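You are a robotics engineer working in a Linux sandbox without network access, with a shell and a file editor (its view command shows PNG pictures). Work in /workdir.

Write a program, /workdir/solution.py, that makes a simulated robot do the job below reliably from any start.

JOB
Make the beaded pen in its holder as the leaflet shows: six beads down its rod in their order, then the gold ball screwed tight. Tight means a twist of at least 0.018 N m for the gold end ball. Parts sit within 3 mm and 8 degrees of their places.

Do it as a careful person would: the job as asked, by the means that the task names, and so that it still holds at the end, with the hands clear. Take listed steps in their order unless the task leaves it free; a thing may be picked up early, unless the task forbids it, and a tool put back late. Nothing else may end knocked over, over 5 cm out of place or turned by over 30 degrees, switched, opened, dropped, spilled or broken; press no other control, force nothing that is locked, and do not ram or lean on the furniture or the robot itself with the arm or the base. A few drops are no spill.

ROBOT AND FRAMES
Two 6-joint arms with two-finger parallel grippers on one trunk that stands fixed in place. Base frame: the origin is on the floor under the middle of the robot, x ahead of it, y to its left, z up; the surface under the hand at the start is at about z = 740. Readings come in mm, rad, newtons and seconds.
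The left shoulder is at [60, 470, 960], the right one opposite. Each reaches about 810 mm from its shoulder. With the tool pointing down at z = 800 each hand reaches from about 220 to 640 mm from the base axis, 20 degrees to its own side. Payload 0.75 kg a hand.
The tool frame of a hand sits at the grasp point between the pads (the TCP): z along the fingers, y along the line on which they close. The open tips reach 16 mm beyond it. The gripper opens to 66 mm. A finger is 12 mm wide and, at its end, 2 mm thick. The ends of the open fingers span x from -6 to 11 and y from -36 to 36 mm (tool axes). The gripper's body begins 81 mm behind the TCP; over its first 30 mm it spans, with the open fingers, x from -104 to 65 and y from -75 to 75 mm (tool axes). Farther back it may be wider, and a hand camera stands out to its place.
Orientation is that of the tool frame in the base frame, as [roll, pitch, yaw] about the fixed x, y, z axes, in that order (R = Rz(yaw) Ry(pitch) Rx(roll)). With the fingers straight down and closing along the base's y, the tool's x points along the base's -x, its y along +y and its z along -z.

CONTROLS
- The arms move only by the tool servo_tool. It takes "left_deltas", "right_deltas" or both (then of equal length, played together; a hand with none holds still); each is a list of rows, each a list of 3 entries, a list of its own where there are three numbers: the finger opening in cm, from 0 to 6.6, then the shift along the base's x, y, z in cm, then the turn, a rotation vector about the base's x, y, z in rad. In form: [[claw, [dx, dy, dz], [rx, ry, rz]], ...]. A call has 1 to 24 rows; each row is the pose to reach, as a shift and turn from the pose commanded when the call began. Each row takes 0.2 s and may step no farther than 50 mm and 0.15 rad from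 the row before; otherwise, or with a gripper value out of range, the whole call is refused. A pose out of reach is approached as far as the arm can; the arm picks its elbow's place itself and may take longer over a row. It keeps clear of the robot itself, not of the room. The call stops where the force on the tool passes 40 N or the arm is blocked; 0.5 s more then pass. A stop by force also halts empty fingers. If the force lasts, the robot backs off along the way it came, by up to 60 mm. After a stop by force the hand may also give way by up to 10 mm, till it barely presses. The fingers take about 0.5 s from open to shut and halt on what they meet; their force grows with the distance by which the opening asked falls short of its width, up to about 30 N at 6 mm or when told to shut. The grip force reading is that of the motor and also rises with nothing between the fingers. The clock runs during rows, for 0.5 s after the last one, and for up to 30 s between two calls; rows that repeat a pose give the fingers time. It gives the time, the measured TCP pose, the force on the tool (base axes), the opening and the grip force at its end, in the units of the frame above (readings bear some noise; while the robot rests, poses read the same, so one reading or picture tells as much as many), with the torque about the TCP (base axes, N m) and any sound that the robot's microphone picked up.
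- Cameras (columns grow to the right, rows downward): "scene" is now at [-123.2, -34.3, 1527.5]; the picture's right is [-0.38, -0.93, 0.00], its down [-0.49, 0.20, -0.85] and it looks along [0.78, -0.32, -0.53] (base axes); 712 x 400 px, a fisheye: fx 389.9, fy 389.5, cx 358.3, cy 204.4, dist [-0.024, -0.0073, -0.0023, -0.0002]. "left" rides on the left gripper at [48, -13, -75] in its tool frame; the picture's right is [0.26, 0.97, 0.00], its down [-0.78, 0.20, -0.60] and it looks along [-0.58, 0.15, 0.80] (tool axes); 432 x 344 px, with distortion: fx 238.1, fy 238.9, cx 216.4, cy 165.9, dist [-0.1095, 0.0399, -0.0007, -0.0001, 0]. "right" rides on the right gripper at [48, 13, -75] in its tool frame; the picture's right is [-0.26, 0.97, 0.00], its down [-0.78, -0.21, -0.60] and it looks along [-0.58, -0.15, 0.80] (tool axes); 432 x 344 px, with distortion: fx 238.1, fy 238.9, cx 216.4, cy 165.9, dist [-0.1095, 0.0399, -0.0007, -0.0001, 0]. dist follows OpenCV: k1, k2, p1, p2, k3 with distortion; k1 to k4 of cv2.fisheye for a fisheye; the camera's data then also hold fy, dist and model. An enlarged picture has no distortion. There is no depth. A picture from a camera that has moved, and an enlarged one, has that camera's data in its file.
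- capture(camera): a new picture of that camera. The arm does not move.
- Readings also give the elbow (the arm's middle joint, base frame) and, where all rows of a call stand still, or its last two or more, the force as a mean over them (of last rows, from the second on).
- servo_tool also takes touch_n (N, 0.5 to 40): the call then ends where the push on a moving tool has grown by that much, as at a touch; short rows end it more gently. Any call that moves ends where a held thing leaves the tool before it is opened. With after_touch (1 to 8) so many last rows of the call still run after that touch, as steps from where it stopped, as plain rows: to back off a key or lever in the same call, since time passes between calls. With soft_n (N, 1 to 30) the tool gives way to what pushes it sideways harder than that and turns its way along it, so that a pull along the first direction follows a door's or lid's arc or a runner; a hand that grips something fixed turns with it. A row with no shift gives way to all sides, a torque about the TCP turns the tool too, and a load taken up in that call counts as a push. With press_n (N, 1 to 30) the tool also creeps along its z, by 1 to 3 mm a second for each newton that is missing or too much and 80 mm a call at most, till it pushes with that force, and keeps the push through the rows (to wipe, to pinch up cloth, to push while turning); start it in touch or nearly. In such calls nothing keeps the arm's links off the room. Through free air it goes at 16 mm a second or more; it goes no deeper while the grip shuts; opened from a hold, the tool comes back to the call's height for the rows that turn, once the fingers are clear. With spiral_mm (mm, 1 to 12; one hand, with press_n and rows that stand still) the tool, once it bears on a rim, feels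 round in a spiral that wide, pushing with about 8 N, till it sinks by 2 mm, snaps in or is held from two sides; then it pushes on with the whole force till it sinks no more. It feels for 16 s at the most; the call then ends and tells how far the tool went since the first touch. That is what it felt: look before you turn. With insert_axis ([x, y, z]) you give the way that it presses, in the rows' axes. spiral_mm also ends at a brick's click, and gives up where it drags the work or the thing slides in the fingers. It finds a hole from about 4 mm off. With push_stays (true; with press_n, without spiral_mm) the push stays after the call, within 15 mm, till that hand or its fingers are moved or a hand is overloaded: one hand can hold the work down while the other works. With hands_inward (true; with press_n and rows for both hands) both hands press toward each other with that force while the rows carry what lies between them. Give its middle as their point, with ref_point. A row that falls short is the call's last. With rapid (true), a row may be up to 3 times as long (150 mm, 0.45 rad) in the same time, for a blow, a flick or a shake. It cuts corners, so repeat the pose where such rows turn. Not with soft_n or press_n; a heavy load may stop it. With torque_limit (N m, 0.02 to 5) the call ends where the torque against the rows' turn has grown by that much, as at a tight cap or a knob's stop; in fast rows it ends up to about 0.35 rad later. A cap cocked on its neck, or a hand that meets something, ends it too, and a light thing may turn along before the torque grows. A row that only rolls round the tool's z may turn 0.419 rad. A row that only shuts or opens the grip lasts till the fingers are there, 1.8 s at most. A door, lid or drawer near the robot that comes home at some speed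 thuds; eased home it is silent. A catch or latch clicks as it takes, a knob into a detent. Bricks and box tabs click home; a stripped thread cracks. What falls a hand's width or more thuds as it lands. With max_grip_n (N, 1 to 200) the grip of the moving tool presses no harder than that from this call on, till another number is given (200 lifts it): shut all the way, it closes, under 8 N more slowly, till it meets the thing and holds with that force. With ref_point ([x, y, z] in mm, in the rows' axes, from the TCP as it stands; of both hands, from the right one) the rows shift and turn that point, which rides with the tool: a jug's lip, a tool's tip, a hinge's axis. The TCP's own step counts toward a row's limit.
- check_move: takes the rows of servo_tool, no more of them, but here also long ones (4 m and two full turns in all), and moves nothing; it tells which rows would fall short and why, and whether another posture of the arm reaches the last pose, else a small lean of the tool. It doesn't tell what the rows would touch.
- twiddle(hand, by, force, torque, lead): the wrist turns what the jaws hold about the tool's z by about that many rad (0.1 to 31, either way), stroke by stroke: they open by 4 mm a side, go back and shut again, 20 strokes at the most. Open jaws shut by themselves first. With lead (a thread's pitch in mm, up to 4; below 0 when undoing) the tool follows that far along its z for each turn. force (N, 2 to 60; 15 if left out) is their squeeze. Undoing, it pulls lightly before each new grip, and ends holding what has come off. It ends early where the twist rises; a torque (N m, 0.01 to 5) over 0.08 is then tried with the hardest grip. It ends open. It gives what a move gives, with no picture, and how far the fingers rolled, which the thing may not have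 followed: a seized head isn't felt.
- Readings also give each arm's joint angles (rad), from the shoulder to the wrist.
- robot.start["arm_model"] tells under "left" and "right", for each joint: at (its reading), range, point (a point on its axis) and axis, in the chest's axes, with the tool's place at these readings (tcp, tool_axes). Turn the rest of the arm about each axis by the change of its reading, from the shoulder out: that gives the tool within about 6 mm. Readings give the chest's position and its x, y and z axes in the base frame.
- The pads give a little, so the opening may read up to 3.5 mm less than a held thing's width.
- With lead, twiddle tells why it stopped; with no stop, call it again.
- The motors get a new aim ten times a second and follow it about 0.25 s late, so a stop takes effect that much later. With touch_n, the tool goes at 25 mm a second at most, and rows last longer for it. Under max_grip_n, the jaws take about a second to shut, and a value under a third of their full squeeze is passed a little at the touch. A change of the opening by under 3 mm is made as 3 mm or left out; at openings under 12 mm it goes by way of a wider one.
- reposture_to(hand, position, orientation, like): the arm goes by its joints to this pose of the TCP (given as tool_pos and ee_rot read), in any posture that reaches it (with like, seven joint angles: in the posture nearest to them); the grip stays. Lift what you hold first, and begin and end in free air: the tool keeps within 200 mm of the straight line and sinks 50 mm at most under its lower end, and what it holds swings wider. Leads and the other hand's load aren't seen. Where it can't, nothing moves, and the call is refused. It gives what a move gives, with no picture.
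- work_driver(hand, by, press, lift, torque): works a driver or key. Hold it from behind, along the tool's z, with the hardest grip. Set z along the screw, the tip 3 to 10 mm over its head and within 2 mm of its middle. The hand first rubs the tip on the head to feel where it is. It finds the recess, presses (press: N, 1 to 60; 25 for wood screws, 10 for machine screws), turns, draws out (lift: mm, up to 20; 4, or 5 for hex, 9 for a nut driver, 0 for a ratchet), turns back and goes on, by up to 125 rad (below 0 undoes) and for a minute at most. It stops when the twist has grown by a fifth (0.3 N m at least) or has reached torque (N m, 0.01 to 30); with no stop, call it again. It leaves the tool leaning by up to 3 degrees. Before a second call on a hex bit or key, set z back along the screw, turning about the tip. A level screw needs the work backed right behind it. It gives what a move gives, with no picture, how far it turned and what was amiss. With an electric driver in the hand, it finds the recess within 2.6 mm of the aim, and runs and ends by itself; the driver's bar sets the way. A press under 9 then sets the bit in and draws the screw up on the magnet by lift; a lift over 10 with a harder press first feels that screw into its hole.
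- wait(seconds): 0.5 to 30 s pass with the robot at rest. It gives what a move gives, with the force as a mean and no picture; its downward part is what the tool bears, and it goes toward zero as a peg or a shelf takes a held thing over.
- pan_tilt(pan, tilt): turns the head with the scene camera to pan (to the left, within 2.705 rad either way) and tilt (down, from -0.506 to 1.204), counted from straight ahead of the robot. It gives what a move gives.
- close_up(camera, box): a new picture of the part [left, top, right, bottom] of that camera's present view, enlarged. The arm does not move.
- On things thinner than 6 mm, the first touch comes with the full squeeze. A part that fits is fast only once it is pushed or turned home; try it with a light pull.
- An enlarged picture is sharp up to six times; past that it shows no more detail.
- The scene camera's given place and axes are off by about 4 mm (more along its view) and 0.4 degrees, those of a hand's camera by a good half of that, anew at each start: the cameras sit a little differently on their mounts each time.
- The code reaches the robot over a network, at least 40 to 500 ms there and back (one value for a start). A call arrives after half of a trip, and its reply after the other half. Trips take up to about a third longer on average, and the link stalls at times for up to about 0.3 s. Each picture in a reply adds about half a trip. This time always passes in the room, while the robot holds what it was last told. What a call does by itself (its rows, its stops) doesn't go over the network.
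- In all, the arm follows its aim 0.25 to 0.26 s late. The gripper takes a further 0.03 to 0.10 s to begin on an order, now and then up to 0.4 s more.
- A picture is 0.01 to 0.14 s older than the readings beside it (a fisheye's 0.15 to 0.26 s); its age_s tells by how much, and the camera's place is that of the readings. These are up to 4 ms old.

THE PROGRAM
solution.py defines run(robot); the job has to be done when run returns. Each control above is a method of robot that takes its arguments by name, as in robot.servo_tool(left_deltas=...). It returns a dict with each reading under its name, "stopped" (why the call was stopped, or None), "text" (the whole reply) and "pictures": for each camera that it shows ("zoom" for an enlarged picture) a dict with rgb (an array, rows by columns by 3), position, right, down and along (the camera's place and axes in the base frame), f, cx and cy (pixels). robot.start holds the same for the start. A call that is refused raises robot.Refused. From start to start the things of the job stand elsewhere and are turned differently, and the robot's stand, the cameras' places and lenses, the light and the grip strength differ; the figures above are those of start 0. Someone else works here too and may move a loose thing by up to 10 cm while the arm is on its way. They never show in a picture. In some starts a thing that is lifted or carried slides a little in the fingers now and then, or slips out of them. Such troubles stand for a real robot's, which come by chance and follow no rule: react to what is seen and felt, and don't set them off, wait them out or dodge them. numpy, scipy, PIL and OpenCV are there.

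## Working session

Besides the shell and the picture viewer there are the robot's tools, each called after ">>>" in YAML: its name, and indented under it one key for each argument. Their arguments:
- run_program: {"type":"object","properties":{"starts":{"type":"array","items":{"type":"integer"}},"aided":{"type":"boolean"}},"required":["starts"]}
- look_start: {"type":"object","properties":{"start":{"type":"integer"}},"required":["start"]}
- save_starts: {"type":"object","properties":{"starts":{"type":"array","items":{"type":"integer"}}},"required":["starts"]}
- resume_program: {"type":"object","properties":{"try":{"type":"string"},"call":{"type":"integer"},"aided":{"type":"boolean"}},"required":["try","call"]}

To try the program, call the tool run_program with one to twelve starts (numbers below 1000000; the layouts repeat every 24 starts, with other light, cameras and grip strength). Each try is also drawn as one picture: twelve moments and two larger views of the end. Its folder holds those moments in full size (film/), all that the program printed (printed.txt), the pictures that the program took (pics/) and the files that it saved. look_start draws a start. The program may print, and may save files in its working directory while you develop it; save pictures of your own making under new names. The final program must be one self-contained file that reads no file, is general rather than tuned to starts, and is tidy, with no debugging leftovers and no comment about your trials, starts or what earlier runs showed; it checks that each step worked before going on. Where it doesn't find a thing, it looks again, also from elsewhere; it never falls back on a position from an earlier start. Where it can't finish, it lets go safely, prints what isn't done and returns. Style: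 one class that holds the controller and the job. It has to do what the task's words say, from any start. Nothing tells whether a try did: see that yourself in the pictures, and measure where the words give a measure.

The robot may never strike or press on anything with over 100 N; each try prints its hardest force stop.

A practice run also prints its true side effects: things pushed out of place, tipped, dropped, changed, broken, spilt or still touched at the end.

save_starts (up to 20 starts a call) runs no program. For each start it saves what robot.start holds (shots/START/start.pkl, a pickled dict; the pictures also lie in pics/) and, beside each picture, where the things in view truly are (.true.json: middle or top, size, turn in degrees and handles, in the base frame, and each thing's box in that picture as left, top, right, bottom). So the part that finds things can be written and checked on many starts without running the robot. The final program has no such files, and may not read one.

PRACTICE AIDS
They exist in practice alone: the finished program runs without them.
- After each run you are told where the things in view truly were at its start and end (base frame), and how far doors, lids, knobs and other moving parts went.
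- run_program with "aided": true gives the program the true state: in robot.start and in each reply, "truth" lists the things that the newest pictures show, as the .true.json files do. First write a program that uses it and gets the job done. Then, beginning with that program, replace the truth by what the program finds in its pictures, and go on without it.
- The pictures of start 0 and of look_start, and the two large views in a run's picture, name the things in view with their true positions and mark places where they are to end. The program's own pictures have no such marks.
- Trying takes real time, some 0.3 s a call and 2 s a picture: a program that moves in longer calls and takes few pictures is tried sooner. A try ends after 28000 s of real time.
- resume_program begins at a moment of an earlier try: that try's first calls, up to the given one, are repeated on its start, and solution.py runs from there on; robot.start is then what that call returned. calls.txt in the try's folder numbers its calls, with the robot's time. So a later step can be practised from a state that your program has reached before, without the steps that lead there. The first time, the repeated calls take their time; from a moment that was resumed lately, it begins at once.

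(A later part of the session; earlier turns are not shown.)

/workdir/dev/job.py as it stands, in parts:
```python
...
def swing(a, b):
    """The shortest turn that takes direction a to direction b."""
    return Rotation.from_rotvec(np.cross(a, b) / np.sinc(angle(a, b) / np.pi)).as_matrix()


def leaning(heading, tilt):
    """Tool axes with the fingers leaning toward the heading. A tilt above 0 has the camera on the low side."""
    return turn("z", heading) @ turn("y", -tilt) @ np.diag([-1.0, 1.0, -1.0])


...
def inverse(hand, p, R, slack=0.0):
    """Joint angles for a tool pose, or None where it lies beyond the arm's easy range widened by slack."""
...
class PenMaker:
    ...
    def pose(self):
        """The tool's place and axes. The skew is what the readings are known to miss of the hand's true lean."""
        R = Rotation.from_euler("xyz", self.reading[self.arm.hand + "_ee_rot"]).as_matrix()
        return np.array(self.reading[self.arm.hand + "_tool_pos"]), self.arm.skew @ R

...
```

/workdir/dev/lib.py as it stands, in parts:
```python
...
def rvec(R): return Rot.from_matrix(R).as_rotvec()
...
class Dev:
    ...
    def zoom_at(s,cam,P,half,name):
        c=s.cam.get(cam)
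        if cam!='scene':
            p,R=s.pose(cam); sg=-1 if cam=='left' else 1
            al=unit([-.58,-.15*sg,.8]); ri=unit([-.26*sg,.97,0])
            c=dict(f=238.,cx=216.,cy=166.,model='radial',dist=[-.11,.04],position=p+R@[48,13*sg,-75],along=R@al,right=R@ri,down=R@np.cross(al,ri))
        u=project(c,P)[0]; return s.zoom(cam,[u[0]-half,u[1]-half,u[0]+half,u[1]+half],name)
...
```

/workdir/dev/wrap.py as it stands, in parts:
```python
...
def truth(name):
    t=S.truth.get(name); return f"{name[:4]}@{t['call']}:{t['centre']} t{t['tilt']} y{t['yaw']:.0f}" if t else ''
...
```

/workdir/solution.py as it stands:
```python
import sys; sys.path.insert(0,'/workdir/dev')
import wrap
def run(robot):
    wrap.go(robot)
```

```bash
cd /workdir; for s in 4 6 8 9 10; do echo "== $s"; grep -E "= stroke|STOPPED|gap " runs/027_start$s/log.txt | cut -c1-330 | awk '{ $2=""; print }' | sed 's/pink@.*//' ; done | cut -c1-260
```

```text
== 4
325  gap 309.68 [-45.9 288.4 -103.0] gold@325:[475.0, -40.0, 943.0] t3 y-107
328  gap 30.61 [0.8 -2.1 30.5] gold@328:[476.0, -41.0, 929.0] t3 y-108
334  gap 20.44 [0.6 -0.0 20.4] gold@334:[478.0, -41.0, 919.0] t1 y-108
354  = stroke by=0.60 extra=0.029 elbow=0.90 gold@354:[476.0, -42.0, 919.0] t1 y-145 
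362  = stroke by=1.00 extra=-0.001 elbow=0.88 gold@362:[475.0, -40.0, 919.0] t0 y159 
366  = stroke by=1.67 extra=-0.007 elbow=0.88 gold@366:[475.0, -40.0, 918.0] t0 y57 
370  = stroke by=2.66 extra=-0.027 elbow=0.88 gold@370:[474.0, -39.0, 918.0] t1 y-94 
376  = stroke by=3.14 extra=0.065 elbow=0.91 gold@376:[475.0, -40.0, 918.0] t0 y77 
385  = stroke by=3.14 extra=0.013 elbow=0.92 gold@385:[475.0, -39.0, 917.0] t0 y-114 
392  = stroke by=3.14 extra=0.044 elbow=0.89 gold@392:[475.0, -39.0, 917.0] t0 y63 
400  = stroke by=3.14 extra=-0.014 elbow=0.93 gold@400:[474.0, -39.0, 917.0] t1 y-117 
406  = stroke by=3.14 extra=-0.050 elbow=0.90 gold@406:[475.0, -40.0, 916.0] t0 y63 
416  = stroke by=3.14 extra=0.066 elbow=0.88 gold@416:[475.0, -40.0, 916.0] t0 y-116 
427  = stroke by=3.14 extra=0.057 elbow=0.87 gold@427:[475.0, -39.0, 916.0] t0 y62 
430  gap 17.19 [-0.6 -0.7 17.2] gold@430:[475.0, -39.0, 916.0] t0 y62
== 6
305  gap 232.83 [-107.7 175.4 -108.9] gold@305:[476.0, -36.0, 944.0] t1 y-117
308  gap 30.37 [0.2 -0.8 30.4] gold@308:[475.0, -42.0, 929.0] t1 y-117
313  gap 20.21 [0.4 0.1 20.2] gold@313:[476.0, -38.0, 919.0] t1 y-117
329  = stroke by=0.60 extra=-0.009 elbow=0.86 gold@329:[476.0, -39.0, 919.0] t1 y-147 
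336  = stroke by=1.00 extra=0.069 elbow=0.84 gold@336:[476.0, -40.0, 919.0] t0 y161 
340  = stroke by=1.67 extra=0.012 elbow=0.84 gold@340:[475.0, -40.0, 918.0] t0 y59 
346  = stroke by=2.66 extra=0.020 elbow=0.88 gold@346:[474.0, -39.0, 918.0] t1 y-94 
350  = stroke by=3.14 extra=-0.022 elbow=0.88 gold@350:[474.0, -39.0, 918.0] t1 y81 
359  = stroke by=3.14 extra=0.005 elbow=0.89 gold@359:[474.0, -39.0, 917.0] t1 y-111 
365  = stroke by=3.14 extra=0.044 elbow=0.88 gold@365:[474.0, -38.0, 917.0] t1 y66 
372  = stroke by=3.14 extra=-0.042 elbow=0.86 gold@372:[474.0, -39.0, 917.0] t1 y-115 
376  = stroke by=3.14 extra=-0.055 elbow=0.86 gold@376:[475.0, -39.0, 916.0] t0 y65 
380  = stroke by=3.14 extra=-0.010 elbow=0.85 gold@380:[475.0, -39.0, 916.0] t0 y-115 
387  = stroke by=3.14 extra=0.005 elbow=0.90 gold@387:[474.0, -39.0, 916.0] t0 y66 
394  = stroke by=3.14 extra=0.018 elbow=0.86 gold@394:[475.0, -39.0, 915.0] t0 y-114 
400  = stroke by=3.14 extra=0.035 elbow=0.89 gold@400:[473.0, -40.0, 915.0] t1 y67 
411  = stroke by=3.14 extra=0.057 elbow=0.87 gold@411:[475.0, -40.0, 915.0] t0 y-112 
415  = stroke by=3.14 extra=0.025 elbow=0.86 gold@415:[475.0, -41.0, 915.0] t0 y-158 
422  STOPPED stopped in row 6 (right hand): the held thing left the tool; the commanded pose is now the measured one
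438  = stroke by=0.60 extra=0.011 elbow=0.93 gold@438:[475.0, -40.0, 915.0] t0 y-158 
444  = stroke by=1.00 extra=0.047 elbow=0.88 gold@444:[475.0, -40.0, 915.0] t0 y-165 
448  = stroke by=1.67 extra=0.082 elbow=0.88 gold@448:[475.0, -40.0, 915.0] t0 y172 
451  gap 16.29 [-0.3 -0.6 16.3] gold@451:[475.0, -40.0, 915.0] t0 y172
== 8
269  gap 150.37 [-78.7 67.1 -109.1] gold@269:[476.0, 61.0, 941.0] t3 y17
272  gap 29.64 [0.6 2.0 29.6] gold@272:[476.0, 63.0, 928.0] t3 y17
279  gap 20.28 [0.0 0.1 20.3] gold@279:[478.0, 59.0, 919.0] t1 y16
298  = stroke by=0.60 extra=0.054 elbow=0.93 gold@298:[475.0, 61.0, 919.0] t0 y-14 
304  = stroke by=1.00 extra=-0.023 elbow=0.93 gold@304:[475.0, 60.0, 919.0] t0 y-68 
308  = stroke by=1.67 extra=0.021 elbow=0.94 gold@308:[474.0, 60.0, 918.0] t0 y-168 
317  = stroke by=2.66 extra=-0.030 elbow=0.94 gold@317:[475.0, 60.0, 918.0] t0 y29 
321  = stroke by=3.14 extra=-0.001 elbow=0.95 gold@321:[475.0, 60.0, 918.0] t0 y-152 
328  = stroke by=3.14 extra=0.026 elbow=0.95 gold@328:[475.0, 60.0, 917.0] t0 y33 
334  = stroke by=3.14 extra=0.021 elbow=0.93 gold@334:[475.0, 61.0, 917.0] t0 y-149 
341  = stroke by=3.14 extra=0.002 elbow=0.93 gold@341:[475.0, 60.0, 917.0] t0 y27 
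347  = stroke by=3.14 extra=-0.005 elbow=0.94 gold@347:[475.0, 60.0, 916.0] t0 y-151 
354  = stroke by=3.14 extra=0.002 elbow=0.92 gold@354:[474.0, 60.0, 916.0] t1 y31 
362  = stroke by=3.14 extra=0.070 elbow=0.96 gold@362:[475.0, 61.0, 916.0] t0 y-152 
366  = stroke by=3.14 extra=0.016 elbow=0.96 gold@366:[475.0, 60.0, 915.0] t0 y27 
373  = stroke by=3.14 extra=0.035 elbow=0.93 gold@373:[474.0, 59.0, 915.0] t1 y-147 
377  = stroke by=3.14 extra=-0.066 elbow=0.92 gold@377:[474.0, 60.0, 915.0] t1 y67 
381  = stroke by=3.14 extra=0.033 elbow=0.93 gold@381:[475.0, 60.0, 915.0] t0 y-54 
387  = stroke by=3.14 extra=0.036 elbow=0.95 gold@387:[475.0, 60.0, 914.0] t0 y-59 
394  = stroke by=3.14 extra=0.021 elbow=0.93 gold@394:[475.0, 60.0, 914.0] t0 y-96 
400  = stroke by=3.14 extra=0.036 elbow=0.95 gold@400:[474.0, 60.0, 914.0] t0 y-128 
403  STOPPED stopped in row 9 (left hand): the held thing left the tool; the commanded pose is now the measured one
420  = stroke by=0.60 extra=0.052 elbow=0.97 gold@420:[475.0, 60.0, 914.0] t0 y-129 
428  = stroke by=1.00 extra=0.040 elbow=0.93 gold@428:[475.0, 60.0, 914.0] t0 y-131 
431  gap 16.20 [-0.4 0.4 16.2] gold@431:[475.0, 60.0, 914.0] t0 y-131
== 9
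293  gap 305.87 [-39.2 283.3 -108.3] gold@293:[526.0, 58.0, 940.0] t3 y-109
298  gap 27.48 [1.4 0.1 27.4] gold@298:[526.0, 59.0, 927.0] t4 y-108
307  gap 20.23 [0.0 -0.0 20.2] gold@307:[527.0, 58.0, 919.0] t1 y-109
323  = stroke by=0.60 extra=0.099 elbow=0.88 gold@323:[526.0, 60.0, 919.0] t0 y-144 
331  = stroke by=0.99 extra=0.038 elbow=0.91 gold@331:[525.0, 61.0, 919.0] t0 y167 
339  = stroke by=1.32 extra=-0.001 elbow=0.88 gold@339:[525.0, 60.0, 919.0] t0 y92 
347  = stroke by=1.58 extra=-0.038 elbow=0.89 gold@347:[525.0, 60.0, 918.0] t0 y1 
351  = stroke by=1.58 extra=-0.012 elbow=0.88 gold@351:[525.0, 60.0, 918.0] t0 y-93 
355  = stroke by=1.58 extra=0.000 elbow=0.88 gold@355:[525.0, 60.0, 918.0] t0 y165 
359  = stroke by=1.58 extra=0.015 elbow=0.88 gold@359:[525.0, 60.0, 918.0] t0 y75 
366  = stroke by=1.58 extra=0.020 elbow=0.91 gold@366:[524.0, 60.0, 918.0] t0 y-13 
370  = stroke by=1.58 extra=-0.006 elbow=0.91 gold@370:[524.0, 59.0, 917.0] t1 y-103 
376  = stroke by=1.58 extra=0.024 elbow=0.88 gold@376:[525.0, 60.0, 917.0] t0 y167 
380  = stroke by=1.58 extra=0.060 elbow=0.89 gold@380:[525.0, 60.0, 917.0] t0 y77 
384  = stroke by=1.58 extra=0.032 elbow=0.88 gold@384:[525.0, 60.0, 917.0] t0 y-13 
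388  = stroke by=1.58 extra=0.022 elbow=0.88 gold@388:[525.0, 60.0, 917.0] t0 y-102 
392  = stroke by=1.58 extra=0.026 elbow=0.88 gold@392:[525.0, 60.0, 917.0] t0 y167 
399  = stroke by=1.58 extra=0.011 elbow=0.93 gold@399:[525.0, 60.0, 916.0] t0 y77 
405  = stroke by=1.58 extra=0.087 elbow=0.90 gold@405:[525.0, 60.0, 916.0] t0 y-12 
409  = stroke by=1.58 extra=-0.016 elbow=0.90 gold@409:[525.0, 58.0, 916.0] t1 y-99 
415  = stroke by=1.58 extra=0.035 elbow=0.90 gold@415:[525.0, 59.0, 916.0] t1 y168 
419  = stroke by=1.58 extra=-0.018 elbow=0.90 gold@419:[525.0, 59.0, 916.0] t1 y77 
423  = stroke by=1.58 extra=0.001 elbow=0.90 gold@423:[526.0, 59.0, 916.0] t1 y-12 
427  = stroke by=1.58 extra=0.020 elbow=0.90 gold@427:[526.0, 60.0, 915.0] t0 y-56 
430  STOPPED stopped in row 5 (left hand): the force on the tool passed its limit at 40 N (the readings are from after the stop); the commanded pose is now the measured one
447  = stroke by=0.60 extra=0.056 elbow=0.87 gold@447:[526.0, 60.0, 915.0] t0 y177 
454  = stroke by=0.99 extra=0.073 elbow=0.91 gold@454:[524.0, 59.0, 915.0] t1 y120 
457  gap 16.63 [-0.9 -0.0 16.6] gold@457:[524.0, 59.0, 915.0] t1 y120
== 10
307  gap 333.49 [10.7 316.7 -103.9] gold@307:[475.0, 13.0, 941.0] t2 y-36
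313  gap 27.34 [-0.4 1.2 27.3] gold@313:[475.0, 12.0, 926.0] t3 y-36
318  gap 20.36 [0.7 -0.1 20.3] gold@318:[476.0, 11.0, 919.0] t1 y-35
333  STOPPED stopped in row 3 (left hand): the force on the tool passed its limit at 40 N (the readings are from after the stop); the commanded pose is now the measured one
351  = stroke by=0.60 extra=-0.001 elbow=0.87 gold@351:[474.0, 9.0, 919.0] t1 y-101 
359  = stroke by=1.00 extra=0.037 elbow=0.91 gold@359:[475.0, 10.0, 919.0] t0 y-160 
365  = stroke by=1.44 extra=-0.022 elbow=0.87 gold@365:[475.0, 10.0, 918.0] t0 y117 
372  = stroke by=1.81 extra=0.029 elbow=0.89 gold@372:[475.0, 11.0, 918.0] t0 y13 
380  = stroke by=1.81 extra=0.046 elbow=0.85 gold@380:[476.0, 10.0, 918.0] t0 y-78 
384  = stroke by=1.81 extra=0.008 elbow=0.85 gold@384:[476.0, 12.0, 918.0] t1 y-167 
388  = stroke by=1.81 extra=0.064 elbow=0.85 gold@388:[475.0, 10.0, 918.0] t0 y102 
395  = stroke by=1.81 extra=0.034 elbow=0.89 gold@395:[475.0, 10.0, 918.0] t0 y11 
402  = stroke by=1.81 extra=0.037 elbow=0.85 gold@402:[475.0, 10.0, 917.0] t0 y-78 
408  = stroke by=1.81 extra=-0.042 elbow=0.89 gold@408:[474.0, 11.0, 917.0] t0 y-167 
412  = stroke by=1.81 extra=-0.033 elbow=0.88 gold@412:[475.0, 11.0, 917.0] t0 y102 
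418  = stroke by=1.81 extra=-0.063 elbow=0.87 gold@418:[475.0, 11.0, 917.0] t1 y11 
422  = stroke by=1.81 extra=0.125 elbow=0.87 gold@422:[475.0, 10.0, 917.0] t0 y-79 
429  = stroke by=1.81 extra=-0.030 elbow=0.90 gold@429:[475.0, 10.0, 916.0] t0 y-167 
435  = stroke by=1.81 extra=0.039 elbow=0.88 gold@435:[475.0, 11.0, 916.0] t0 y102 
439  = stroke by=1.81 extra=-0.031 elbow=0.87 gold@439:[475.0, 11.0, 916.0] t1 y12 
443  = stroke by=1.81 extra=0.042 elbow=0.87 gold@443:[476.0, 11.0, 916.0] t1 y-78 
447  = stroke by=1.81 extra=0.013 elbow=0.87 gold@447:[476.0, 11.0, 916.0] t1 y-168 
451  = stroke by=1.81 extra=0.005 elbow=0.87 gold@451:[475.0, 10.0, 916.0] t0 y103 
455  = stroke by=1.81 extra=0.051 elbow=0.87 gold@455:[475.0, 11.0, 916.0] t0 y-28 
459  = stroke by=1.81 extra=0.082 elbow=0.87 gold@459:[475.0, 10.0, 916.0] t0 y-114 
462  gap 17.40 [-0.7 0.4 17.4] gold@462:[475.0, 10.0, 916.0] t0 y-114
464  = stroke by=0.91 extra=0.037 elbow=0.87 gold@464:[475.0, 10.0, 916.0] t0 y-161 
468  = stroke by=1.81 extra=-0.003 elbow=0.88 gold@468:[476.0, 11.0, 916.0] t0 y103 
472  = stroke by=1.81 extra=0.040 elbow=0.88 gold@472:[476.0, 10.0, 915.0] t0 y15 
476  = stroke by=1.81 extra=0.056 elbow=0.87 gold@476:[477.0, 11.0, 915.0] t1 y-78 
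483  = stroke by=1.81 extra=0.031 elbow=0.85 gold@483:[476.0, 10.0, 915.0] t0 y-166 
489  = stroke by=1.81 extra=0.019 elbow=0.88 gold@489:[475.0, 9.0, 915.0] t0 y103 
496  = stroke by=1.81 extra=0.020 elbow=0.90 gold@496:[475.0, 10.0, 915.0] t0 y14 
504  = stroke by=1.81 extra=0.087 elbow=0.86 gold@504:[476.0, 9.0, 915.0] t0 y-74 
508  = stroke by=1.81 extra=0.042 elbow=0.86 gold@508:[475.0, 10.0, 915.0] t0 y-106 
511  gap 16.50 [-0.9 0.2 16.5] gold@511:[475.0, 10.0, 915.0] t0 y-106
```

```bash
cd /workdir; grep -l torque_limit dev/*.py runs/*/solution.py 2>/dev/null | head; for s in 6 8 9 10; do echo "== $s"; grep -E "= twist" runs/027_start$s/log.txt | sed 's/.*twist //' | awk '{printf "%s(%s) ", $1, substr($2,4)} NR%2==0{printf "| "}' ; echo; done; sed -n '/^ 42[3-9]\|^ 43[0-2]/p' runs/027_start9/log.txt | cut -c1-220;  sed -n '/^ 32[6-9]\|^ 33[0-5]/p' runs/027_start10/log.txt | cut -c1-220
```

```text
== 6
0.062(14.9) 0.071(26.0) | 0.069(15.5) -0.001(25.4) | 0.046(15.8) 0.034(25.7) | 0.044(16.4) 0.025(26.4) | 0.041(16.1) 0.063(26.4) | 0.079(15.8) 0.074(25.7) | 0.097(16.1) 0.053(26.0) | 0.006(15.8) 0.048(26.0) | 0.043(16.1) 0.098(26.0) | 0.086(15.8) 0.097(25.7) | 0.062(16.1) 0.057(26.0) | 0.080(15.8) 0.062(26.0) | 0.054(15.8) 0.020(25.7) | 0.095(15.8) 0.038(25.7) | 0.083(12.7) 0.058(26.4) | 0.078(13.3) 0.067(26.4) | 0.098(15.8) 0.050(25.7) | 0.113(17.1) 0.031(26.0) | 
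== 8
0.076(15.5) 0.022(26.5) | 0.044(15.3) 0.067(26.5) | 0.062(15.8) 0.041(25.8) | 0.037(15.7) 0.067(25.8) | 0.062(16.0) 0.063(25.8) | 0.079(16.1) 0.053(25.8) | 0.075(15.8) 0.054(25.8) | 0.070(15.5) 0.068(25.5) | 0.069(15.5) 0.075(25.6) | 0.052(15.5) 0.049(25.5) | 0.080(15.5) 0.010(26.5) | 0.048(15.7) 0.032(25.8) | 0.063(16.0) 0.028(26.0) | 0.027(15.7) 0.092(25.8) | 0.104(16.2) 0.070(26.0) | 0.102(12.6) 0.066(25.6) | 0.080(16.1) 0.059(25.9) | 0.076(16.2) 0.040(26.2) | 0.113(15.5) 0.061(26.5) | 0.104(16.1) 0.063(26.0) | 
== 9
0.160(15.2) 0.061(26.2) | 0.100(16.0) 0.063(25.8) | 0.056(16.3) 0.057(26.2) | 0.028(16.0) 0.066(26.2) | 0.020(16.3) 0.032(26.2) | 0.077(15.6) 0.077(25.5) | 0.094(16.0) 0.079(25.8) | 0.075(16.0) 0.055(25.8) | 0.094(16.3) 0.100(26.2) | 0.082(16.0) 0.058(25.8) | 0.131(16.0) 0.071(25.8) | 0.068(16.0) 0.036(26.2) | 0.111(16.3) 0.089(26.2) | 0.088(16.3) 0.062(26.2) | 0.069(16.0) 0.058(26.2) | 0.161(16.3) 0.074(26.2) | 0.021(16.3) 0.038(26.2) | 0.093(16.0) 0.058(26.2) | 0.067(16.0) 0.084(25.8) | 0.078(16.3) 0.077(26.2) | 0.116(16.3) 0.096(26.2) | 0.097(15.6) 0.042(25.8) | 0.108(16.0) 0.035(26.2) | 
== 10
0.031(15.1) 0.033(26.1) | 0.054(15.4) 0.017(26.4) | 0.049(15.9) 0.071(26.1) | 0.033(16.2) 0.004(26.1) | 0.099(15.7) 0.053(25.8) | 0.057(15.9) 0.049(25.8) | 0.086(15.7) 0.023(25.5) | 0.066(15.4) 0.032(26.4) | 0.052(15.9) 0.015(25.8) | 0.053(15.9) 0.095(25.8) | 0.080(16.2) 0.113(26.1) | 0.029(15.9) 0.092(26.1) | 0.105(16.2) -0.020(26.1) | 0.054(16.2) 0.084(26.1) | 0.059(15.9) 0.019(26.1) | 0.046(16.2) 0.077(26.1) | 0.061(16.2) 0.019(26.1) | 0.082(16.2) 0.069(26.1) | 0.039(16.2) 0.033(26.1) | 0.112(15.9) 0.062(25.8) | 0.102(16.5) 0.020(26.4) | 0.094(16.5) 0.056(26.4) | 0.102(16.2) 0.105(26.1) | 0.061(16.2) 0.021(26.1) | 0.080(16.2) 0.024(26.1) | 0.093(16.2) 0.062(26.1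) | 0.072(16.2) 0.053(26.1) | 0.078(16.2) 0.058(26.1) | 0.102(16.2) 0.015(26.1) | 0.117(16.8) 0.075(25.5) | 
 423  585.5  = twist 0.077 op=26.2 F=[-1.6 1.1 0.9]
 423  585.5  = stroke by=1.58 extra=0.001 elbow=0.90 gold@423:[526.0, 59.0, 916.0] t1 y-12 pink@367:[525.0, 60.0, 829.0] t0 y-89
 425  587.1  track #103 gold d=[0.5 -0.2 -0.2] tool=[1.1 -0.3 6.9] axis=[-1.0 0.4]+ sc=0.80 hole=0.00 0.1s
 425  587.1  > close_in l gold . [0.5 0.0 7.5] R
 426  590.1  = twist 0.116 op=16.3 F=[1.8 -1.8 4.5]
 427  591.3  = twist 0.096 op=26.2 F=[-0.5 -0.7 0.8]
 427  591.3  = stroke by=1.58 extra=0.020 elbow=0.90 gold@427:[526.0, 60.0, 915.0] t0 y-56 pink@367:[525.0, 60.0, 829.0] t0 y-89
 429  593.0  track #104 gold d=[-0.1 1.5 -0.2] tool=[1.7 1.8 6.5] axis=[-0.8 0.8]+ sc=0.80 hole=0.00 0.1s
 429  593.0  > close_in l gold . [0.5 0.0 7.5] R
 430  596.2  STOPPED stopped in row 5 (left hand): the force on the tool passed its limit at 40 N (the readings are from after the stop); the commanded pose is now the measured one
 430  596.2  RAISE RuntimeError('the left arm stopped short: stopped in row 5 (left hand): the force on the tool passed its limit at 40 N (the readings are from after the stop); the commanded pose is now the measured one
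 430  596.2 > clear_hand l
 432  598.1  = set_fingers 30 -> 30.0 M=-0.052
 327  521.1  = move err=[-1.8 0.1 -3.5] dq=[2 2 6 1 2 -1] -+-++- sag=[0 25 6 2 8] drag=[6 15 8]
 328  521.1  recog #75 gold d=[0.6 -0.1 3.3] tool=[8.6 0.6 59.3] axis=[1.2 -0.7]+ sc=0.90 hole=0.00 0.4s
 328  521.1  > close_in l gold . [0.5 0.0 7.5] R
 329  523.6   = move err=[-0.0 0.5 -1.3] dq=[0 -2 7 -3 -5 2] -+++-- sag=[0 24 9 2 6] drag=[6 15 6]
 330  523.6   track #76 gold d=[-0.4 0.2 0.5] tool=[6.4 -0.8 22.8] axis=[-1.6 1.5]+ sc=0.90 hole=0.00 0.1s
 331  525.6   = move err=[1.0 -0.2 -0.2] dq=[0 4 -7 -4 3 3] -+++-- sag=[0 27 5 0 8] drag=[6 15 6]
 332  525.6   track #77 gold d=[0.0 -0.1 -0.2] tool=[1.0 -1.1 6.8] axis=[-1.9 1.7]+ sc=0.90 hole=0.00 0.1s
 333  528.7  STOPPED stopped in row 3 (left hand): the force on the tool passed its limit at 40 N (the readings are from after the stop); the commanded pose is now the measured one
 333  528.7  RAISE RuntimeError('the left arm stopped short: stopped in row 3 (left hand): the force on the tool passed its limit at 40 N (the readings are from after the stop); the commanded pose is now the measured one
 333  528.7 > clear_hand l
 335  531.8  = set_fingers 30 -> 29.9 M=0.025
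```

```bash
cd /workdir; ls runs | head -40 | tr '\n' ' '; cat runs/016_start*/solution.py; tail -3 runs/013_start*/calls.txt; sed -n 58,60p runs/013_start*/calls.txt; cat dev/lib.py | head -80
```

```text
002_start1 003_start0 004_start0 005_start0 006_start0 007_start0 008_start0 009_start0 009_start9 010_start0 011_start0 011_start1 011_start10 011_start11 011_start2 011_start3 011_start4 011_start5 011_start6 011_start7 011_start8 011_start9 012_start9 013_start0 014_start0 015_start0 016_start0 017_start3 018_start0 018_start1 018_start10 018_start11 018_start2 018_start3 018_start4 018_start5 018_start6 018_start7 018_start8 018_start9 import sys; sys.path.insert(0,'/workdir/dev')
from lib import *
def run(robot):
    r=robot.wait(seconds=0.5); robot.start.update({k:v for k,v in r.items() if k!='pictures'})
    d=Dev(robot); name='gold end ball'; h='right'
    z=d.pose(h)[1][:,2]
    d.step(h,[0,0,0],0.45*z,n=3,opening=26)
    for g in [0,4,8,14,20,30,0]:
      out=[]
      for i in range(4):
        if g: d.step(h,[0,0,0],opening=0,hold=2,max_grip_n=g)
        d.step(h,[0,0,0],0.6*z,n=4,hold=8); d.note(d.r)
        out.append((round(float(np.array(d.r[h+'_moment'])@z),3),d.r[h+'_joint angles'][-1],d.r[h+'_grip_force'],d.truth[name]['yaw'],d.truth['pink pen blank']['yaw'],d.truth[name]['centre'][2]))
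        d.step(h,[0,0,0],opening=26,hold=1)
        d.step(h,[0,0,0],-0.6*z,n=3)
      print(g,out,d.truth[name]['yaw'],d.truth['pink pen blank']['yaw'])
      p,Rm=d.pose(h); d.zoom_at(h,p+Rm@[0,0,5],55,'g%d'%g)
    print(d.r['text']); print(d.truth[name],d.truth['pink pen blank'])
57 55.1 s servo_tool
58 55.2 s close_up
59 55.4 s capture
58 55.2 s close_up
59 55.4 s capture
import numpy as np, cv2, pickle
from scipy.spatial.transform import Rotation as Rot
SH={'left':np.array([60.,470,960]),'right':np.array([60.,-470,960])}
L1,L2,L3=305.85,300.,199.7
def unit(v): v=np.asarray(v,float); return v/np.linalg.norm(v)
def rv(v): return Rot.from_rotvec(v).as_matrix()
def rvec(R): return Rot.from_matrix(R).as_rotvec()
def rpy(e): return Rot.from_euler('xyz',e).as_matrix()
DOWN=np.diag([-1.,1,-1])
def tool_R(az,tilt,spin=0):
    return rv([0,0,az])@rv([0,-tilt,0])@DOWN@rv([0,0,spin])
def heading(hand,p): d=np.asarray(p)[:2]-SH[hand][:2]; return np.arctan2(d[1],d[0])
def ik(hand,p,R):
    w=p-L3*R[:,2]-SH[hand]; az=np.arctan2(w[1],w[0]); r=np.hypot(w[0],w[1]); D=np.hypot(r,w[2])
    if D>L1+L2: return None
    bend=np.pi-np.arccos((L1**2+L2**2-D*D)/(2*L1*L2))
    up=np.arctan2(r,w[2])-np.arccos((L1**2+D*D-L2**2)/(2*L1*D))
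    F=rv([0,0,az])@rv([0,up+bend-np.pi/2,0])
    M=F.T@R; z=M[:,2]
    q5=np.arccos(np.clip(z[0],-1,1)); q4=np.arctan2(z[1],-z[2])
    N=(rv([q4,0,0])@rv([0,q5,0])).T@M
    q6=np.arctan2(N[1,0],-N[2,0])
    s=-1 if hand=='left' else 1
    return np.array([s*az,up-0.196,bend+0.196,s*q4,q5,s*q6])
def project(pic,P):
    P=np.atleast_2d(P)-pic['position']; c=np.stack([P@pic['right'],P@pic['down'],P@pic['along']],1)
    x=c[:,:2]/c[:,2:]; r=np.linalg.norm(x,axis=1,keepdims=True)+1e-12
    if pic.get('model')=='fisheye':
        t=np.arctan(r);k=pic['dist']; x=x/r*t*(1+k[0]*t**2+k[1]*t**4+k[2]*t**6+k[3]*t**8)
    elif pic.get('model')=='radial':
        k=pic['dist']; x=x*(1+k[0]*r**2+k[1]*r**4)
    return x*[pic['f'],pic.get('fy',pic['f'])]+[pic['cx'],pic['cy']]
class Dev:
    def __init__(s,robot):
        s.robot=robot; s.r=robot.start; s.open={h:min(66,s.r[h+'_opening']) for h in SH}; s.log=[]; s.truth={}; s.cam=dict(robot.start.get('pictures',{})); s.note(s.r)
    def note(s,r):
        for t in r.get('truth',[]) or []:
            if isinstance(t,dict) and 'name' in t: s.truth[t['name']]=t
    def pose(s,h): return np.array(s.r[h+'_tool_pos']),rpy(s.r[h+'_ee_rot'])
    def servo(s,**k):
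        s.r=s.robot.servo_tool(**k)
        if s.r['stopped']: print('STOP',s.r['stopped'])
        return s.r
    def step(s,h,dp,dr=(0,0,0),n=None,opening=None,hold=0,speed=35,**k):
        dp=np.array(dp,float);dr=np.array(dr,float)
        if opening is not None: s.open[h]=opening
        if n is None: n=int(max(1,np.ceil(np.linalg.norm(dp)/speed),np.ceil(np.linalg.norm(dr)/0.11)))
        while n>0:
            m=min(n,24-hold); f=m/n
            rows=[[s.open[h]/10,(dp*f*(i+1)/m/10).tolist(),(dr*f*(i+1)/m).tolist()] for i in range(m)]
            rows+=[rows[-1]]*hold
            s.servo(**{h+'_deltas':rows},**k); dp=dp*(1-f);dr=dr*(1-f);n-=m
            if s.r['stopped']: break
        return s.r
    def goto(s,h,p,R,opening=None,iters=2,**k):
        for i in range(iters):
            p0,R0=s.pose(h); s.step(h,np.array(p)-p0,rvec(R@R0.T),opening=opening,**k)
        p0,R0=s.pose(h); print('goto',h,np.round(p,1),'err',np.round(p0-p,1),np.round(np.degrees(rvec(R0@R.T)),2),'F',s.r[h+'_ft_force'])
    def keep(s,name,r,key):
        p=r['pictures'][key]; s.note(r)
        s.log.append(dict(name=name,pic=p,read={k:v for k,v in s.r.items() if k not in('pictures','text')},truth=r.get('truth')))
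        cv2.imwrite(name+'.png',p['rgb'][:,:,::-1]); return p
    def snap(s,cam,name):
        p=s.keep(name,s.robot.capture(camera=cam),cam); s.cam[cam]=p; return p
    def zoom(s,cam,box,name):
        return s.keep(name,s.robot.close_up(camera=cam,box=[float(b) for b in box]),'zoom')
    def zoom_at(s,cam,P,half,name):
        c=s.cam.get(cam)
        if cam!='scene':
            p,R=s.pose(cam); sg=-1 if cam=='left' else 1
            al=unit([-.58,-.15*sg,.8]); ri=unit([-.26*sg,.97,0])
            c=dict(f=238.,cx=216.,cy=166.,model='radial',dist=[-.11,.04],position=p+R@[48,13*sg,-75],along=R@al,right=R@ri,down=R@np.cross(al,ri))
        u=project(c,P)[0]; return s.zoom(cam,[u[0]-half,u[1]-half,u[0]+half,u[1]+half],name)
    def dump(s): pickle.dump(s.log,open('log.pkl','wb'))
    def T(s,name): return np.array(s.truth[name]['centre'])
def ray(pic,u):
    return unit(pic['along']+pic['right']*(u[0]-pic['cx'])/pic['f']+pic['down']*(u[1]-pic['cy'])/pic['f'])
def recentre(pic,d,f,n):
    d=unit(d); r=unit(pic['right']-d*(pic['right']@d)); dn=np.cross(d,r)
    K=np.array([[pic['f'],0,pic['cx']],[0,pic['f'],pic['cy']],[0,0,1]]); K2=np.array([[f,0,n/2],[0,f,n/2],[0,0,1]])
```

```bash
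cd /workdir; cp solution.py dev/stub.py; cat > solution.py <<'EOF'
import sys; sys.path.insert(0,'/workdir/dev')
from lib import *
import job
def run(robot):
    f=open('log.txt','w')
    def log(*a): print(*a,file=f,flush=True)
    r=robot.wait(seconds=0.5); robot.start.update({k:v for k,v in r.items() if k!='pictures'})
    d=Dev(robot); name='gold end ball'; h='right'
    p0,R0=d.pose(h); z=R0[:,2]; q0=d.r[h+'_joint angles'][-1]
    def rows(by,op,n): return [[op/10,[0,0,0],(z*by*(i+1)/n).tolist()] for i in range(n)]
    def call(rs,**k):
        d.r=robot.servo_tool(right_deltas=rs,**k); return d.r
    def stroke(g,L,by=1.5,n=4):
        back=q0-by/2-d.r[h+'_joint angles'][-1]
        call([[2.6,[0,0,0],[0,0,0]]]+rows(back,26,5))
        for i in range(3):
            p,R=d.pose(h)
            if np.linalg.norm(p-p0)<1.5: break
            call([[2.6,((p0-p)/10*0.8).tolist(),rvec(job.swing(R[:,2],z)).tolist()]]*2)
        call([[0,[0,0,0],[0,0,0]]],max_grip_n=g); q1=d.r[h+'_joint angles'][-1]
        r=call(rows(by,0,n),max_grip_n=g,**({'torque_limit':L} if L else {}))
        p,R=d.pose(h); M=-np.array(r[h+'_moment'])@z
        d.zoom_at(h,p+R@[0,0,5],55,'z'); t=d.truth[name]
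        log(f"g={g} L={L} n={n} t={r['t']:.0f} turned={r[h+'_joint angles'][-1]-q1:.2f} M={M:.3f} dp={np.round(p-p0,1)} F={r[h+'_ft_force']} grip={r[h+'_grip_force']} ball z={t['centre'][2]} yaw={t['yaw']} | {r['stopped']}")
        return t['yaw'],r
    last=None; k=0
    for i in range(36):
        y,r=stroke((12,20,8)[i%3],(0.02,0.04)[i%2])
        if i==0: log(r['text'])
        if last is not None and abs((y-last+180)%360-180)<25 and i>20: break
        last=y
    for g in (8,12,16,20):
        for L,n in ((0.02,4),(0.02,10),(0.04,4)):
            y,r=stroke(g,L,0.9,n)
    log(r['text'])
    call([[2.6,[0,0,0],[0,0,0]]]+[[2.6,[0,0,3*(i+1)],[0,0,0]] for i in range(3)])
    p,R=d.pose(h); out=[]
    for zz in (755,790,850,900):
        for head,tilt in ((0,0),(np.pi/2,0),(np.pi,0),(0,.55),(np.pi/2,-.6),(np.pi/2,.6),(-np.pi/2,.3)):
            Rt=job.leaning(head,tilt); a=np.array([480,-150,zz]); b=np.array([100,-150,zz])
            if job.inverse(h,a,Rt,slack=3) is None: continue
            rs=[[2.6,((a-p)/10).tolist(),rvec(Rt@R.T).tolist()],[2.6,((b-p)/10).tolist(),rvec(Rt@R.T).tolist()]]
            try: c=robot.check_move(right_deltas=rs); log('probe',zz,round(head,2),tilt,c['text'].replace('\n',' ')[:400])
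            except robot.Refused as e: log('refused',zz,head,tilt,e)
EOF
```

```text
(no output)
```

>>> resume_program:
  try: "013_start0"
  call: 59
  aided: true

```text
start 0: the program ran to its end; ended at 323 s after 219 calls; force stops 0; side effects: none; picture: runs/028_start0/film.png
truly, at the start (base frame, mm): white round bead middle [358.0, 69.0, 748.0], turned -112.0 degrees; teal faceted bead middle [498.0, 46.0, 747.0], turned 81.0 degrees; black flat bead middle [497.0, -178.0, 763.0], turned -100.0 degrees; pink ribbed bead middle [568.0, 269.0, 751.0], turned -20.0 degrees; yellow flat bead middle [447.0, -142.0, 763.0], turned -100.0 degrees; purple round bead middle [428.0, 247.0, 748.0], turned 2.0 degrees; gold end ball middle [548.0, 152.0, 760.0], turned -100.0 degrees; pink pen blank middle [475.0, -40.0, 829.0], turned -90.0 degrees; bead board middle [536.0, 163.0, 752.0], turned -110.0 degrees; blue faceted bead middle [572.0, 179.0, 765.0], turned -110.0 degrees; red round bead middle [429.0, -249.0, 766.0], turned -100.0 degrees; bead board middle [465.0, -200.0, 752.0], turned -100.0 degrees; green ribbed bead middle [488.0, -232.0, 769.0], turned -100.0 degrees
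truly, at the end (base frame, mm): white round bead middle [358.0, 69.0, 748.0], turned -112.0 degrees; teal faceted bead middle [498.0, 46.0, 747.0], turned 81.0 degrees; black flat bead middle [497.0, -178.0, 763.0], turned -100.0 degrees; pink ribbed bead middle [568.0, 269.0, 751.0], turned -20.0 degrees; yellow flat bead middle [447.0, -142.0, 763.0], turned -100.0 degrees; purple round bead middle [428.0, 247.0, 748.0], turned 2.0 degrees; gold end ball middle [475.0, -40.0, 915.0], turned -115.0 degrees; pink pen blank middle [475.0, -40.0, 829.0], turned -87.0 degrees; bead board middle [465.0, -200.0, 752.0], turned -100.0 degrees; bead board middle [536.0, 163.0, 752.0], turned -110.0 degrees; blue faceted bead middle [572.0, 179.0, 765.0], turned -110.0 degrees; leaflet middle [777.0, 20.0, 873.0], turned -102.0 degrees; white supply box middle [550.0, 460.0, 767.0], turned -87.0 degrees
```

```bash
cd /workdir; cp dev/stub.py solution.py; cut -c1-330 runs/028_start0/log.txt
```

```text
g=12 L=0.02 n=4 t=66 turned=1.51 M=0.067 dp=[-3.7  1.1 -1.1] F=[-4.5, -3.2, 0.1] grip=10.7 ball z=919.0 yaw=163.0 | None
t: 65.5
left_tool_pos: [389.9, 164.7, 1036.7]
left_ee_rot: [-3.141, 0.526, 2.257]
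left_ft_force: [1.0, -1.3, 0.0]
left_moment: [0.04, 0.0, 0.03]
left_opening: 35.5
left_grip_force: 0.1
left_joint angles: [0.707, -0.014, 0.0, 1.758, 0.115, 0.885, -0.229]
left_elbow: [101.9, 434.1, 1260.9]
right_tool_pos: [470.9, -40.7, 912.7]
right_ee_rot: [3.042, 0.14, -3.082]
right_ft_force: [-4.5, -3.2, 0.1]
right_moment: [-0.09, 0.03, 0.06]
right_opening: 11.8
right_grip_force: 10.7
right_joint angles: [0.815, 0.824, 0.0, 0.782, -0.023, 1.367, 0.75]
right_elbow: [239.3, -279.8, 1119.9]
right joints allow a turn about the tool's z of: [2.269, -3.665]
chest position: [0.1, -0.0, 959.9]
chest axes: [[1.0, 0.0, -0.0001], [0.0, 1.0, -0.0001], [0.0001, 0.0001, 1.0]]
head pan, tilt: [-0.389, 0.562]
g=20 L=0.04 n=4 t=75 turned=1.51 M=0.083 dp=[-1.   0.2  6.5] F=[-4.5, -3.1, -4.0] grip=15.7 ball z=923.0 yaw=75.0 | None
g=8 L=0.02 n=4 t=84 turned=1.51 M=0.045 dp=[0.2 0.3 7.4] F=[-6.9, -7.3, -4.3] grip=9.4 ball z=923.0 yaw=-15.0 | None
g=12 L=0.04 n=4 t=91 turned=1.51 M=0.073 dp=[-1.3  0.1  8.3] F=[-6.8, -5.8, -4.2] grip=11.6 ball z=926.0 yaw=-104.0 | None
g=20 L=0.02 n=4 t=96 turned=1.51 M=0.050 dp=[-1.9  0.2  7.3] F=[-2.2, -2.7, -4.1] grip=15.8 ball z=925.0 yaw=165.0 | None
g=8 L=0.04 n=4 t=102 turned=1.51 M=0.080 dp=[-2.4  0.2  6.7] F=[-7.2, -5.2, -4.1] grip=5.1 ball z=923.0 yaw=75.0 | None
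g=12 L=0.02 n=4 t=108 turned=1.52 M=0.056 dp=[-2.1  0.2  6.1] F=[-7.4, -6.9, -5.1] grip=10.3 ball z=923.0 yaw=-15.0 | None
g=20 L=0.04 n=4 t=114 turned=1.50 M=0.081 dp=[-2.9  0.4  4.6] F=[-6.5, -6.3, -6.2] grip=17.6 ball z=921.0 yaw=-105.0 | None
g=8 L=0.02 n=4 t=120 turned=1.51 M=0.081 dp=[-2.   0.1  7.4] F=[-6.7, -5.4, -3.8] grip=8.4 ball z=924.0 yaw=164.0 | None
g=12 L=0.04 n=4 t=126 turned=1.51 M=0.063 dp=[-2.3 -0.3  7.5] F=[-4.6, -4.0, -3.8] grip=10.4 ball z=924.0 yaw=75.0 | None
g=20 L=0.02 n=4 t=132 turned=1.51 M=0.080 dp=[-3.3  0.3  3.6] F=[-6.4, -5.1, -7.7] grip=17.8 ball z=920.0 yaw=-16.0 | None
g=8 L=0.04 n=4 t=138 turned=1.51 M=0.066 dp=[-2.   0.1  6.8] F=[-2.2, -0.5, -3.4] grip=9.5 ball z=923.0 yaw=-105.0 | None
g=12 L=0.02 n=4 t=144 turned=1.51 M=0.057 dp=[-2.9  0.1  3.7] F=[-3.7, -2.3, -4.9] grip=11.5 ball z=919.0 yaw=165.0 | None
g=20 L=0.04 n=4 t=150 turned=1.51 M=0.083 dp=[-3.3  0.3  1.2] F=[-1.7, -0.2, -0.9] grip=18.0 ball z=917.0 yaw=75.0 | None
g=8 L=0.02 n=4 t=157 turned=1.51 M=0.040 dp=[-2.8  0.5  1.5] F=[-1.2, 1.0, 0.0] grip=7.3 ball z=917.0 yaw=-14.0 | None
g=12 L=0.04 n=4 t=163 turned=1.51 M=0.084 dp=[-1.9 -0.2  7.1] F=[-6.6, -5.4, -4.6] grip=10.7 ball z=923.0 yaw=-105.0 | None
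g=20 L=0.02 n=4 t=169 turned=1.51 M=0.042 dp=[-2.4  0.1  6.2] F=[-6.9, -5.2, -6.0] grip=16.7 ball z=922.0 yaw=165.0 | None
g=8 L=0.04 n=4 t=176 turned=1.52 M=0.094 dp=[-1.1  0.1  6.6] F=[-7.5, -6.5, -5.8] grip=8.3 ball z=922.0 yaw=75.0 | None
g=12 L=0.02 n=4 t=183 turned=1.52 M=0.073 dp=[ 0.  -0.3 10.8] F=[-5.7, -4.8, -2.0] grip=9.9 ball z=927.0 yaw=-15.0 | None
g=20 L=0.04 n=4 t=189 turned=1.51 M=0.088 dp=[-1.2  0.1  5.5] F=[-4.4, -2.0, -4.9] grip=16.2 ball z=921.0 yaw=-105.0 | None
g=8 L=0.02 n=4 t=195 turned=1.52 M=0.067 dp=[-1.6  0.2  6.4] F=[-8.7, -7.3, -5.3] grip=7.7 ball z=922.0 yaw=165.0 | None
g=12 L=0.04 n=4 t=201 turned=1.52 M=0.069 dp=[-0.6  0.1  7.3] F=[-1.8, -1.5, -2.4] grip=9.7 ball z=923.0 yaw=75.0 | None
g=20 L=0.02 n=4 t=210 turned=1.52 M=0.070 dp=[-2.7 -0.2  6.6] F=[-7.8, -6.6, -3.7] grip=17.6 ball z=923.0 yaw=-16.0 | None
g=8 L=0.04 n=4 t=216 turned=1.51 M=0.081 dp=[-3.5  0.3  0.4] F=[-5.4, -3.5, -3.8] grip=5.2 ball z=916.0 yaw=-102.0 | None
g=12 L=0.02 n=4 t=221 turned=0.38 M=-0.085 dp=[-2.2 -1.1  0.1] F=[-0.2, -0.7, -0.5] grip=12.5 ball z=916.0 yaw=-108.0 | stopped in row 3 (right hand): the torque grew by the amount asked; the commanded pose is now the measured one
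g=8 L=0.02 n=4 t=230 turned=0.68 M=-0.070 dp=[-3.  -0.8  1.2] F=[-2.7, -3.1, -1.1] grip=7.6 ball z=917.0 yaw=-116.0 | stopped in row 4 (right hand): the torque grew by the amount asked; the commanded pose is now the measured one
g=8 L=0.02 n=10 t=240 turned=0.65 M=-0.023 dp=[-1.6 -1.   1.6] F=[1.4, 1.2, -0.1] grip=9.1 ball z=919.0 yaw=-118.0 | stopped in row 8 (right hand): the torque grew by the amount asked; the commanded pose is now the measured one
g=8 L=0.04 n=4 t=249 turned=0.92 M=0.066 dp=[-1.6  0.2  2.9] F=[-5.9, -4.4, -3.8] grip=9.5 ball z=919.0 yaw=-120.0 | None
g=12 L=0.02 n=4 t=255 turned=0.07 M=-0.069 dp=[-0.3  0.9 -0.3] F=[3.5, 2.9, 0.3] grip=13.1 ball z=916.0 yaw=-111.0 | stopped in row 2 (right hand): the torque grew by the amount asked; the commanded pose is now the measured one
g=12 L=0.02 n=10 t=263 turned=0.12 M=-0.034 dp=[-0.4  0.6  0.2] F=[1.1, 1.3, 0.4] grip=12.0 ball z=916.0 yaw=-118.0 | stopped in row 3 (right hand): the torque grew by the amount asked; the commanded pose is now the measured one
g=12 L=0.04 n=4 t=269 turned=0.71 M=-0.096 dp=[-2.7  1.  -1.9] F=[4.6, 3.6, 1.1] grip=11.0 ball z=915.0 yaw=-117.0 | stopped in row 4 (right hand): the torque grew by the amount asked; the commanded pose is now the measured one
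g=16 L=0.02 n=4 t=278 turned=0.92 M=0.137 dp=[-2.5 -0.1  2. ] F=[-6.5, -6.4, -2.3] grip=16.6 ball z=922.0 yaw=-120.0 | None
g=16 L=0.02 n=10 t=286 turned=0.05 M=-0.014 dp=[-0.3 -0.3  5.8] F=[2.8, 2.1, -0.4] grip=14.8 ball z=915.0 yaw=-119.0 | stopped in row 3 (right hand): the torque grew by the amount asked; the commanded pose is now the measured one
g=16 L=0.04 n=4 t=294 turned=0.90 M=0.045 dp=[-8.7  0.2 -3.3] F=[-10.3, -8.9, 0.3] grip=13.7 ball z=915.0 yaw=-119.0 | None
g=20 L=0.02 n=4 t=303 turned=0.07 M=-0.064 dp=[-0.8  1.5 -2.1] F=[0.9, 0.8, 0.1] grip=18.6 ball z=915.0 yaw=-112.0 | stopped in row 2 (right hand): the torque grew by the amount asked; the commanded pose is now the measured one
g=20 L=0.02 n=10 t=310 turned=0.13 M=-0.059 dp=[-1.1 -0.2  0.2] F=[-0.5, 0.3, -1.1] grip=19.7 ball z=917.0 yaw=-120.0 | stopped in row 3 (right hand): the torque grew by the amount asked; the commanded pose is now the measured one
g=20 L=0.04 n=4 t=318 turned=0.06 M=-0.081 dp=[-0.5 -0.3 -1.4] F=[-1.2, -0.4, 0.1] grip=17.6 ball z=915.0 yaw=-114.0 | stopped in row 2 (right hand): the torque grew by the amount asked; the commanded pose is now the measured one
t: 318.4
left_tool_pos: [389.5, 165.7, 1039.2]
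left_ee_rot: [3.14, 0.531, 2.255]
left_ft_force: [0.3, -0.1, 0.2]
left_moment: [-0.01, 0.02, 0.01]
left_opening: 35.5
left_grip_force: 0.1
left_joint angles: [0.705, -0.023, 0.0, 1.759, 0.115, 0.885, -0.232]
left_elbow: [99.9, 436.0, 1261.0]
right_tool_pos: [474.1, -42.1, 912.4]
right_ee_rot: [-3.06, 0.176, -1.923]
right_ft_force: [-1.2, -0.4, 0.1]
right_moment: [0.1, -0.01, -0.07]
right_opening: 13.0
right_grip_force: 17.6
right_joint angles: [0.803, 0.805, 0.0, 0.824, -0.005, 1.321, -0.408]
right_elbow: [238.9, -285.2, 1125.1]
right joints allow a turn about the tool's z of: [3.316, -2.618]
chest position: [0.0, -0.1, 959.9]
chest axes: [[1.0, 0.0, 0.0], [0.0, 1.0, 0.0], [0.0, 0.0, 1.0]]
head pan, tilt: [-0.389, 0.562]
stopped in row 2 (right hand): the torque grew by the amount asked; the commanded pose is now the measured one
probe 755 0 0 right hand would fall short: row 2 (row 2: the arm would meet the robot's body; short by 107.0 mm and 0.0 rad; no clear posture reaches the last pose from here)
probe 755 1.57 0 right hand would fall short: row 2 (row 2: the arm would meet the robot's body; short by 119.0 mm and 0.0 rad; no clear posture reaches the last pose from here)
probe 755 3.14 0 right hand would fall short: row 2 (row 2: the arm would meet the robot's body; short by 102.0 mm and 0.0 rad; no clear posture reaches the last pose from here)
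probe 755 0 0.55 right hand would fall short: row 2 (row 2: the arm would meet the robot's body; short by 177.0 mm and 0.0 rad; no clear posture reaches the last pose from here)
probe 755 1.57 0.6 right hand would fall short: row 2 (row 2: the arm would meet the robot's body; short by 153.0 mm and 0.0 rad; no clear posture reaches the last pose from here)
probe 755 -1.57 0.3 right hand would fall short: row 2 (row 2: the arm would meet the robot's body; short by 151.0 mm and 0.0 rad; no clear posture reaches the last pose from here)
probe 790 0 0 right hand would fall short: row 2 (row 2: the arm would meet the robot's body; short by 96.0 mm and 0.0 rad; no clear posture reaches the last pose from here)
probe 790 1.57 0 right hand would fall short: row 2 (row 2: the arm would meet the robot's body; short by 114.0 mm and 0.0 rad; no clear posture reaches the last pose from here)
probe 790 3.14 0 right hand would fall short: row 2 (row 2: the arm would meet the robot's body; short by 96.0 mm and 0.0 rad; no clear posture reaches the last pose from here)
probe 790 0 0.55 right hand would fall short: row 2 (row 2: the arm would meet the robot's body; short by 174.0 mm and 0.0 rad; no clear posture reaches the last pose from here)
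probe 790 1.57 0.6 right hand would fall short: row 2 (row 2: the arm would meet the robot's body; short by 119.0 mm and 0.0 rad; no clear posture reaches the last pose from here)
probe 790 -1.57 0.3 right hand would fall short: row 2 (row 2: the arm would meet the robot's body; short by 114.0 mm and 0.0 rad; no clear posture reaches the last pose from here)
probe 850 0 0 every row is in reach
probe 850 1.57 0 every row is in reach
probe 850 3.14 0 every row is in reach
probe 850 0 0.55 every row is in reach
probe 850 1.57 0.6 every row is in reach
probe 850 -1.57 0.3 every row is in reach
probe 900 0 0 every row is in reach
probe 900 1.57 0 every row is in reach
probe 900 3.14 0 every row is in reach
probe 900 0 0.55 every row is in reach
probe 900 1.57 0.6 every row is in reach
probe 900 -1.57 0.3 every row is in reach
```

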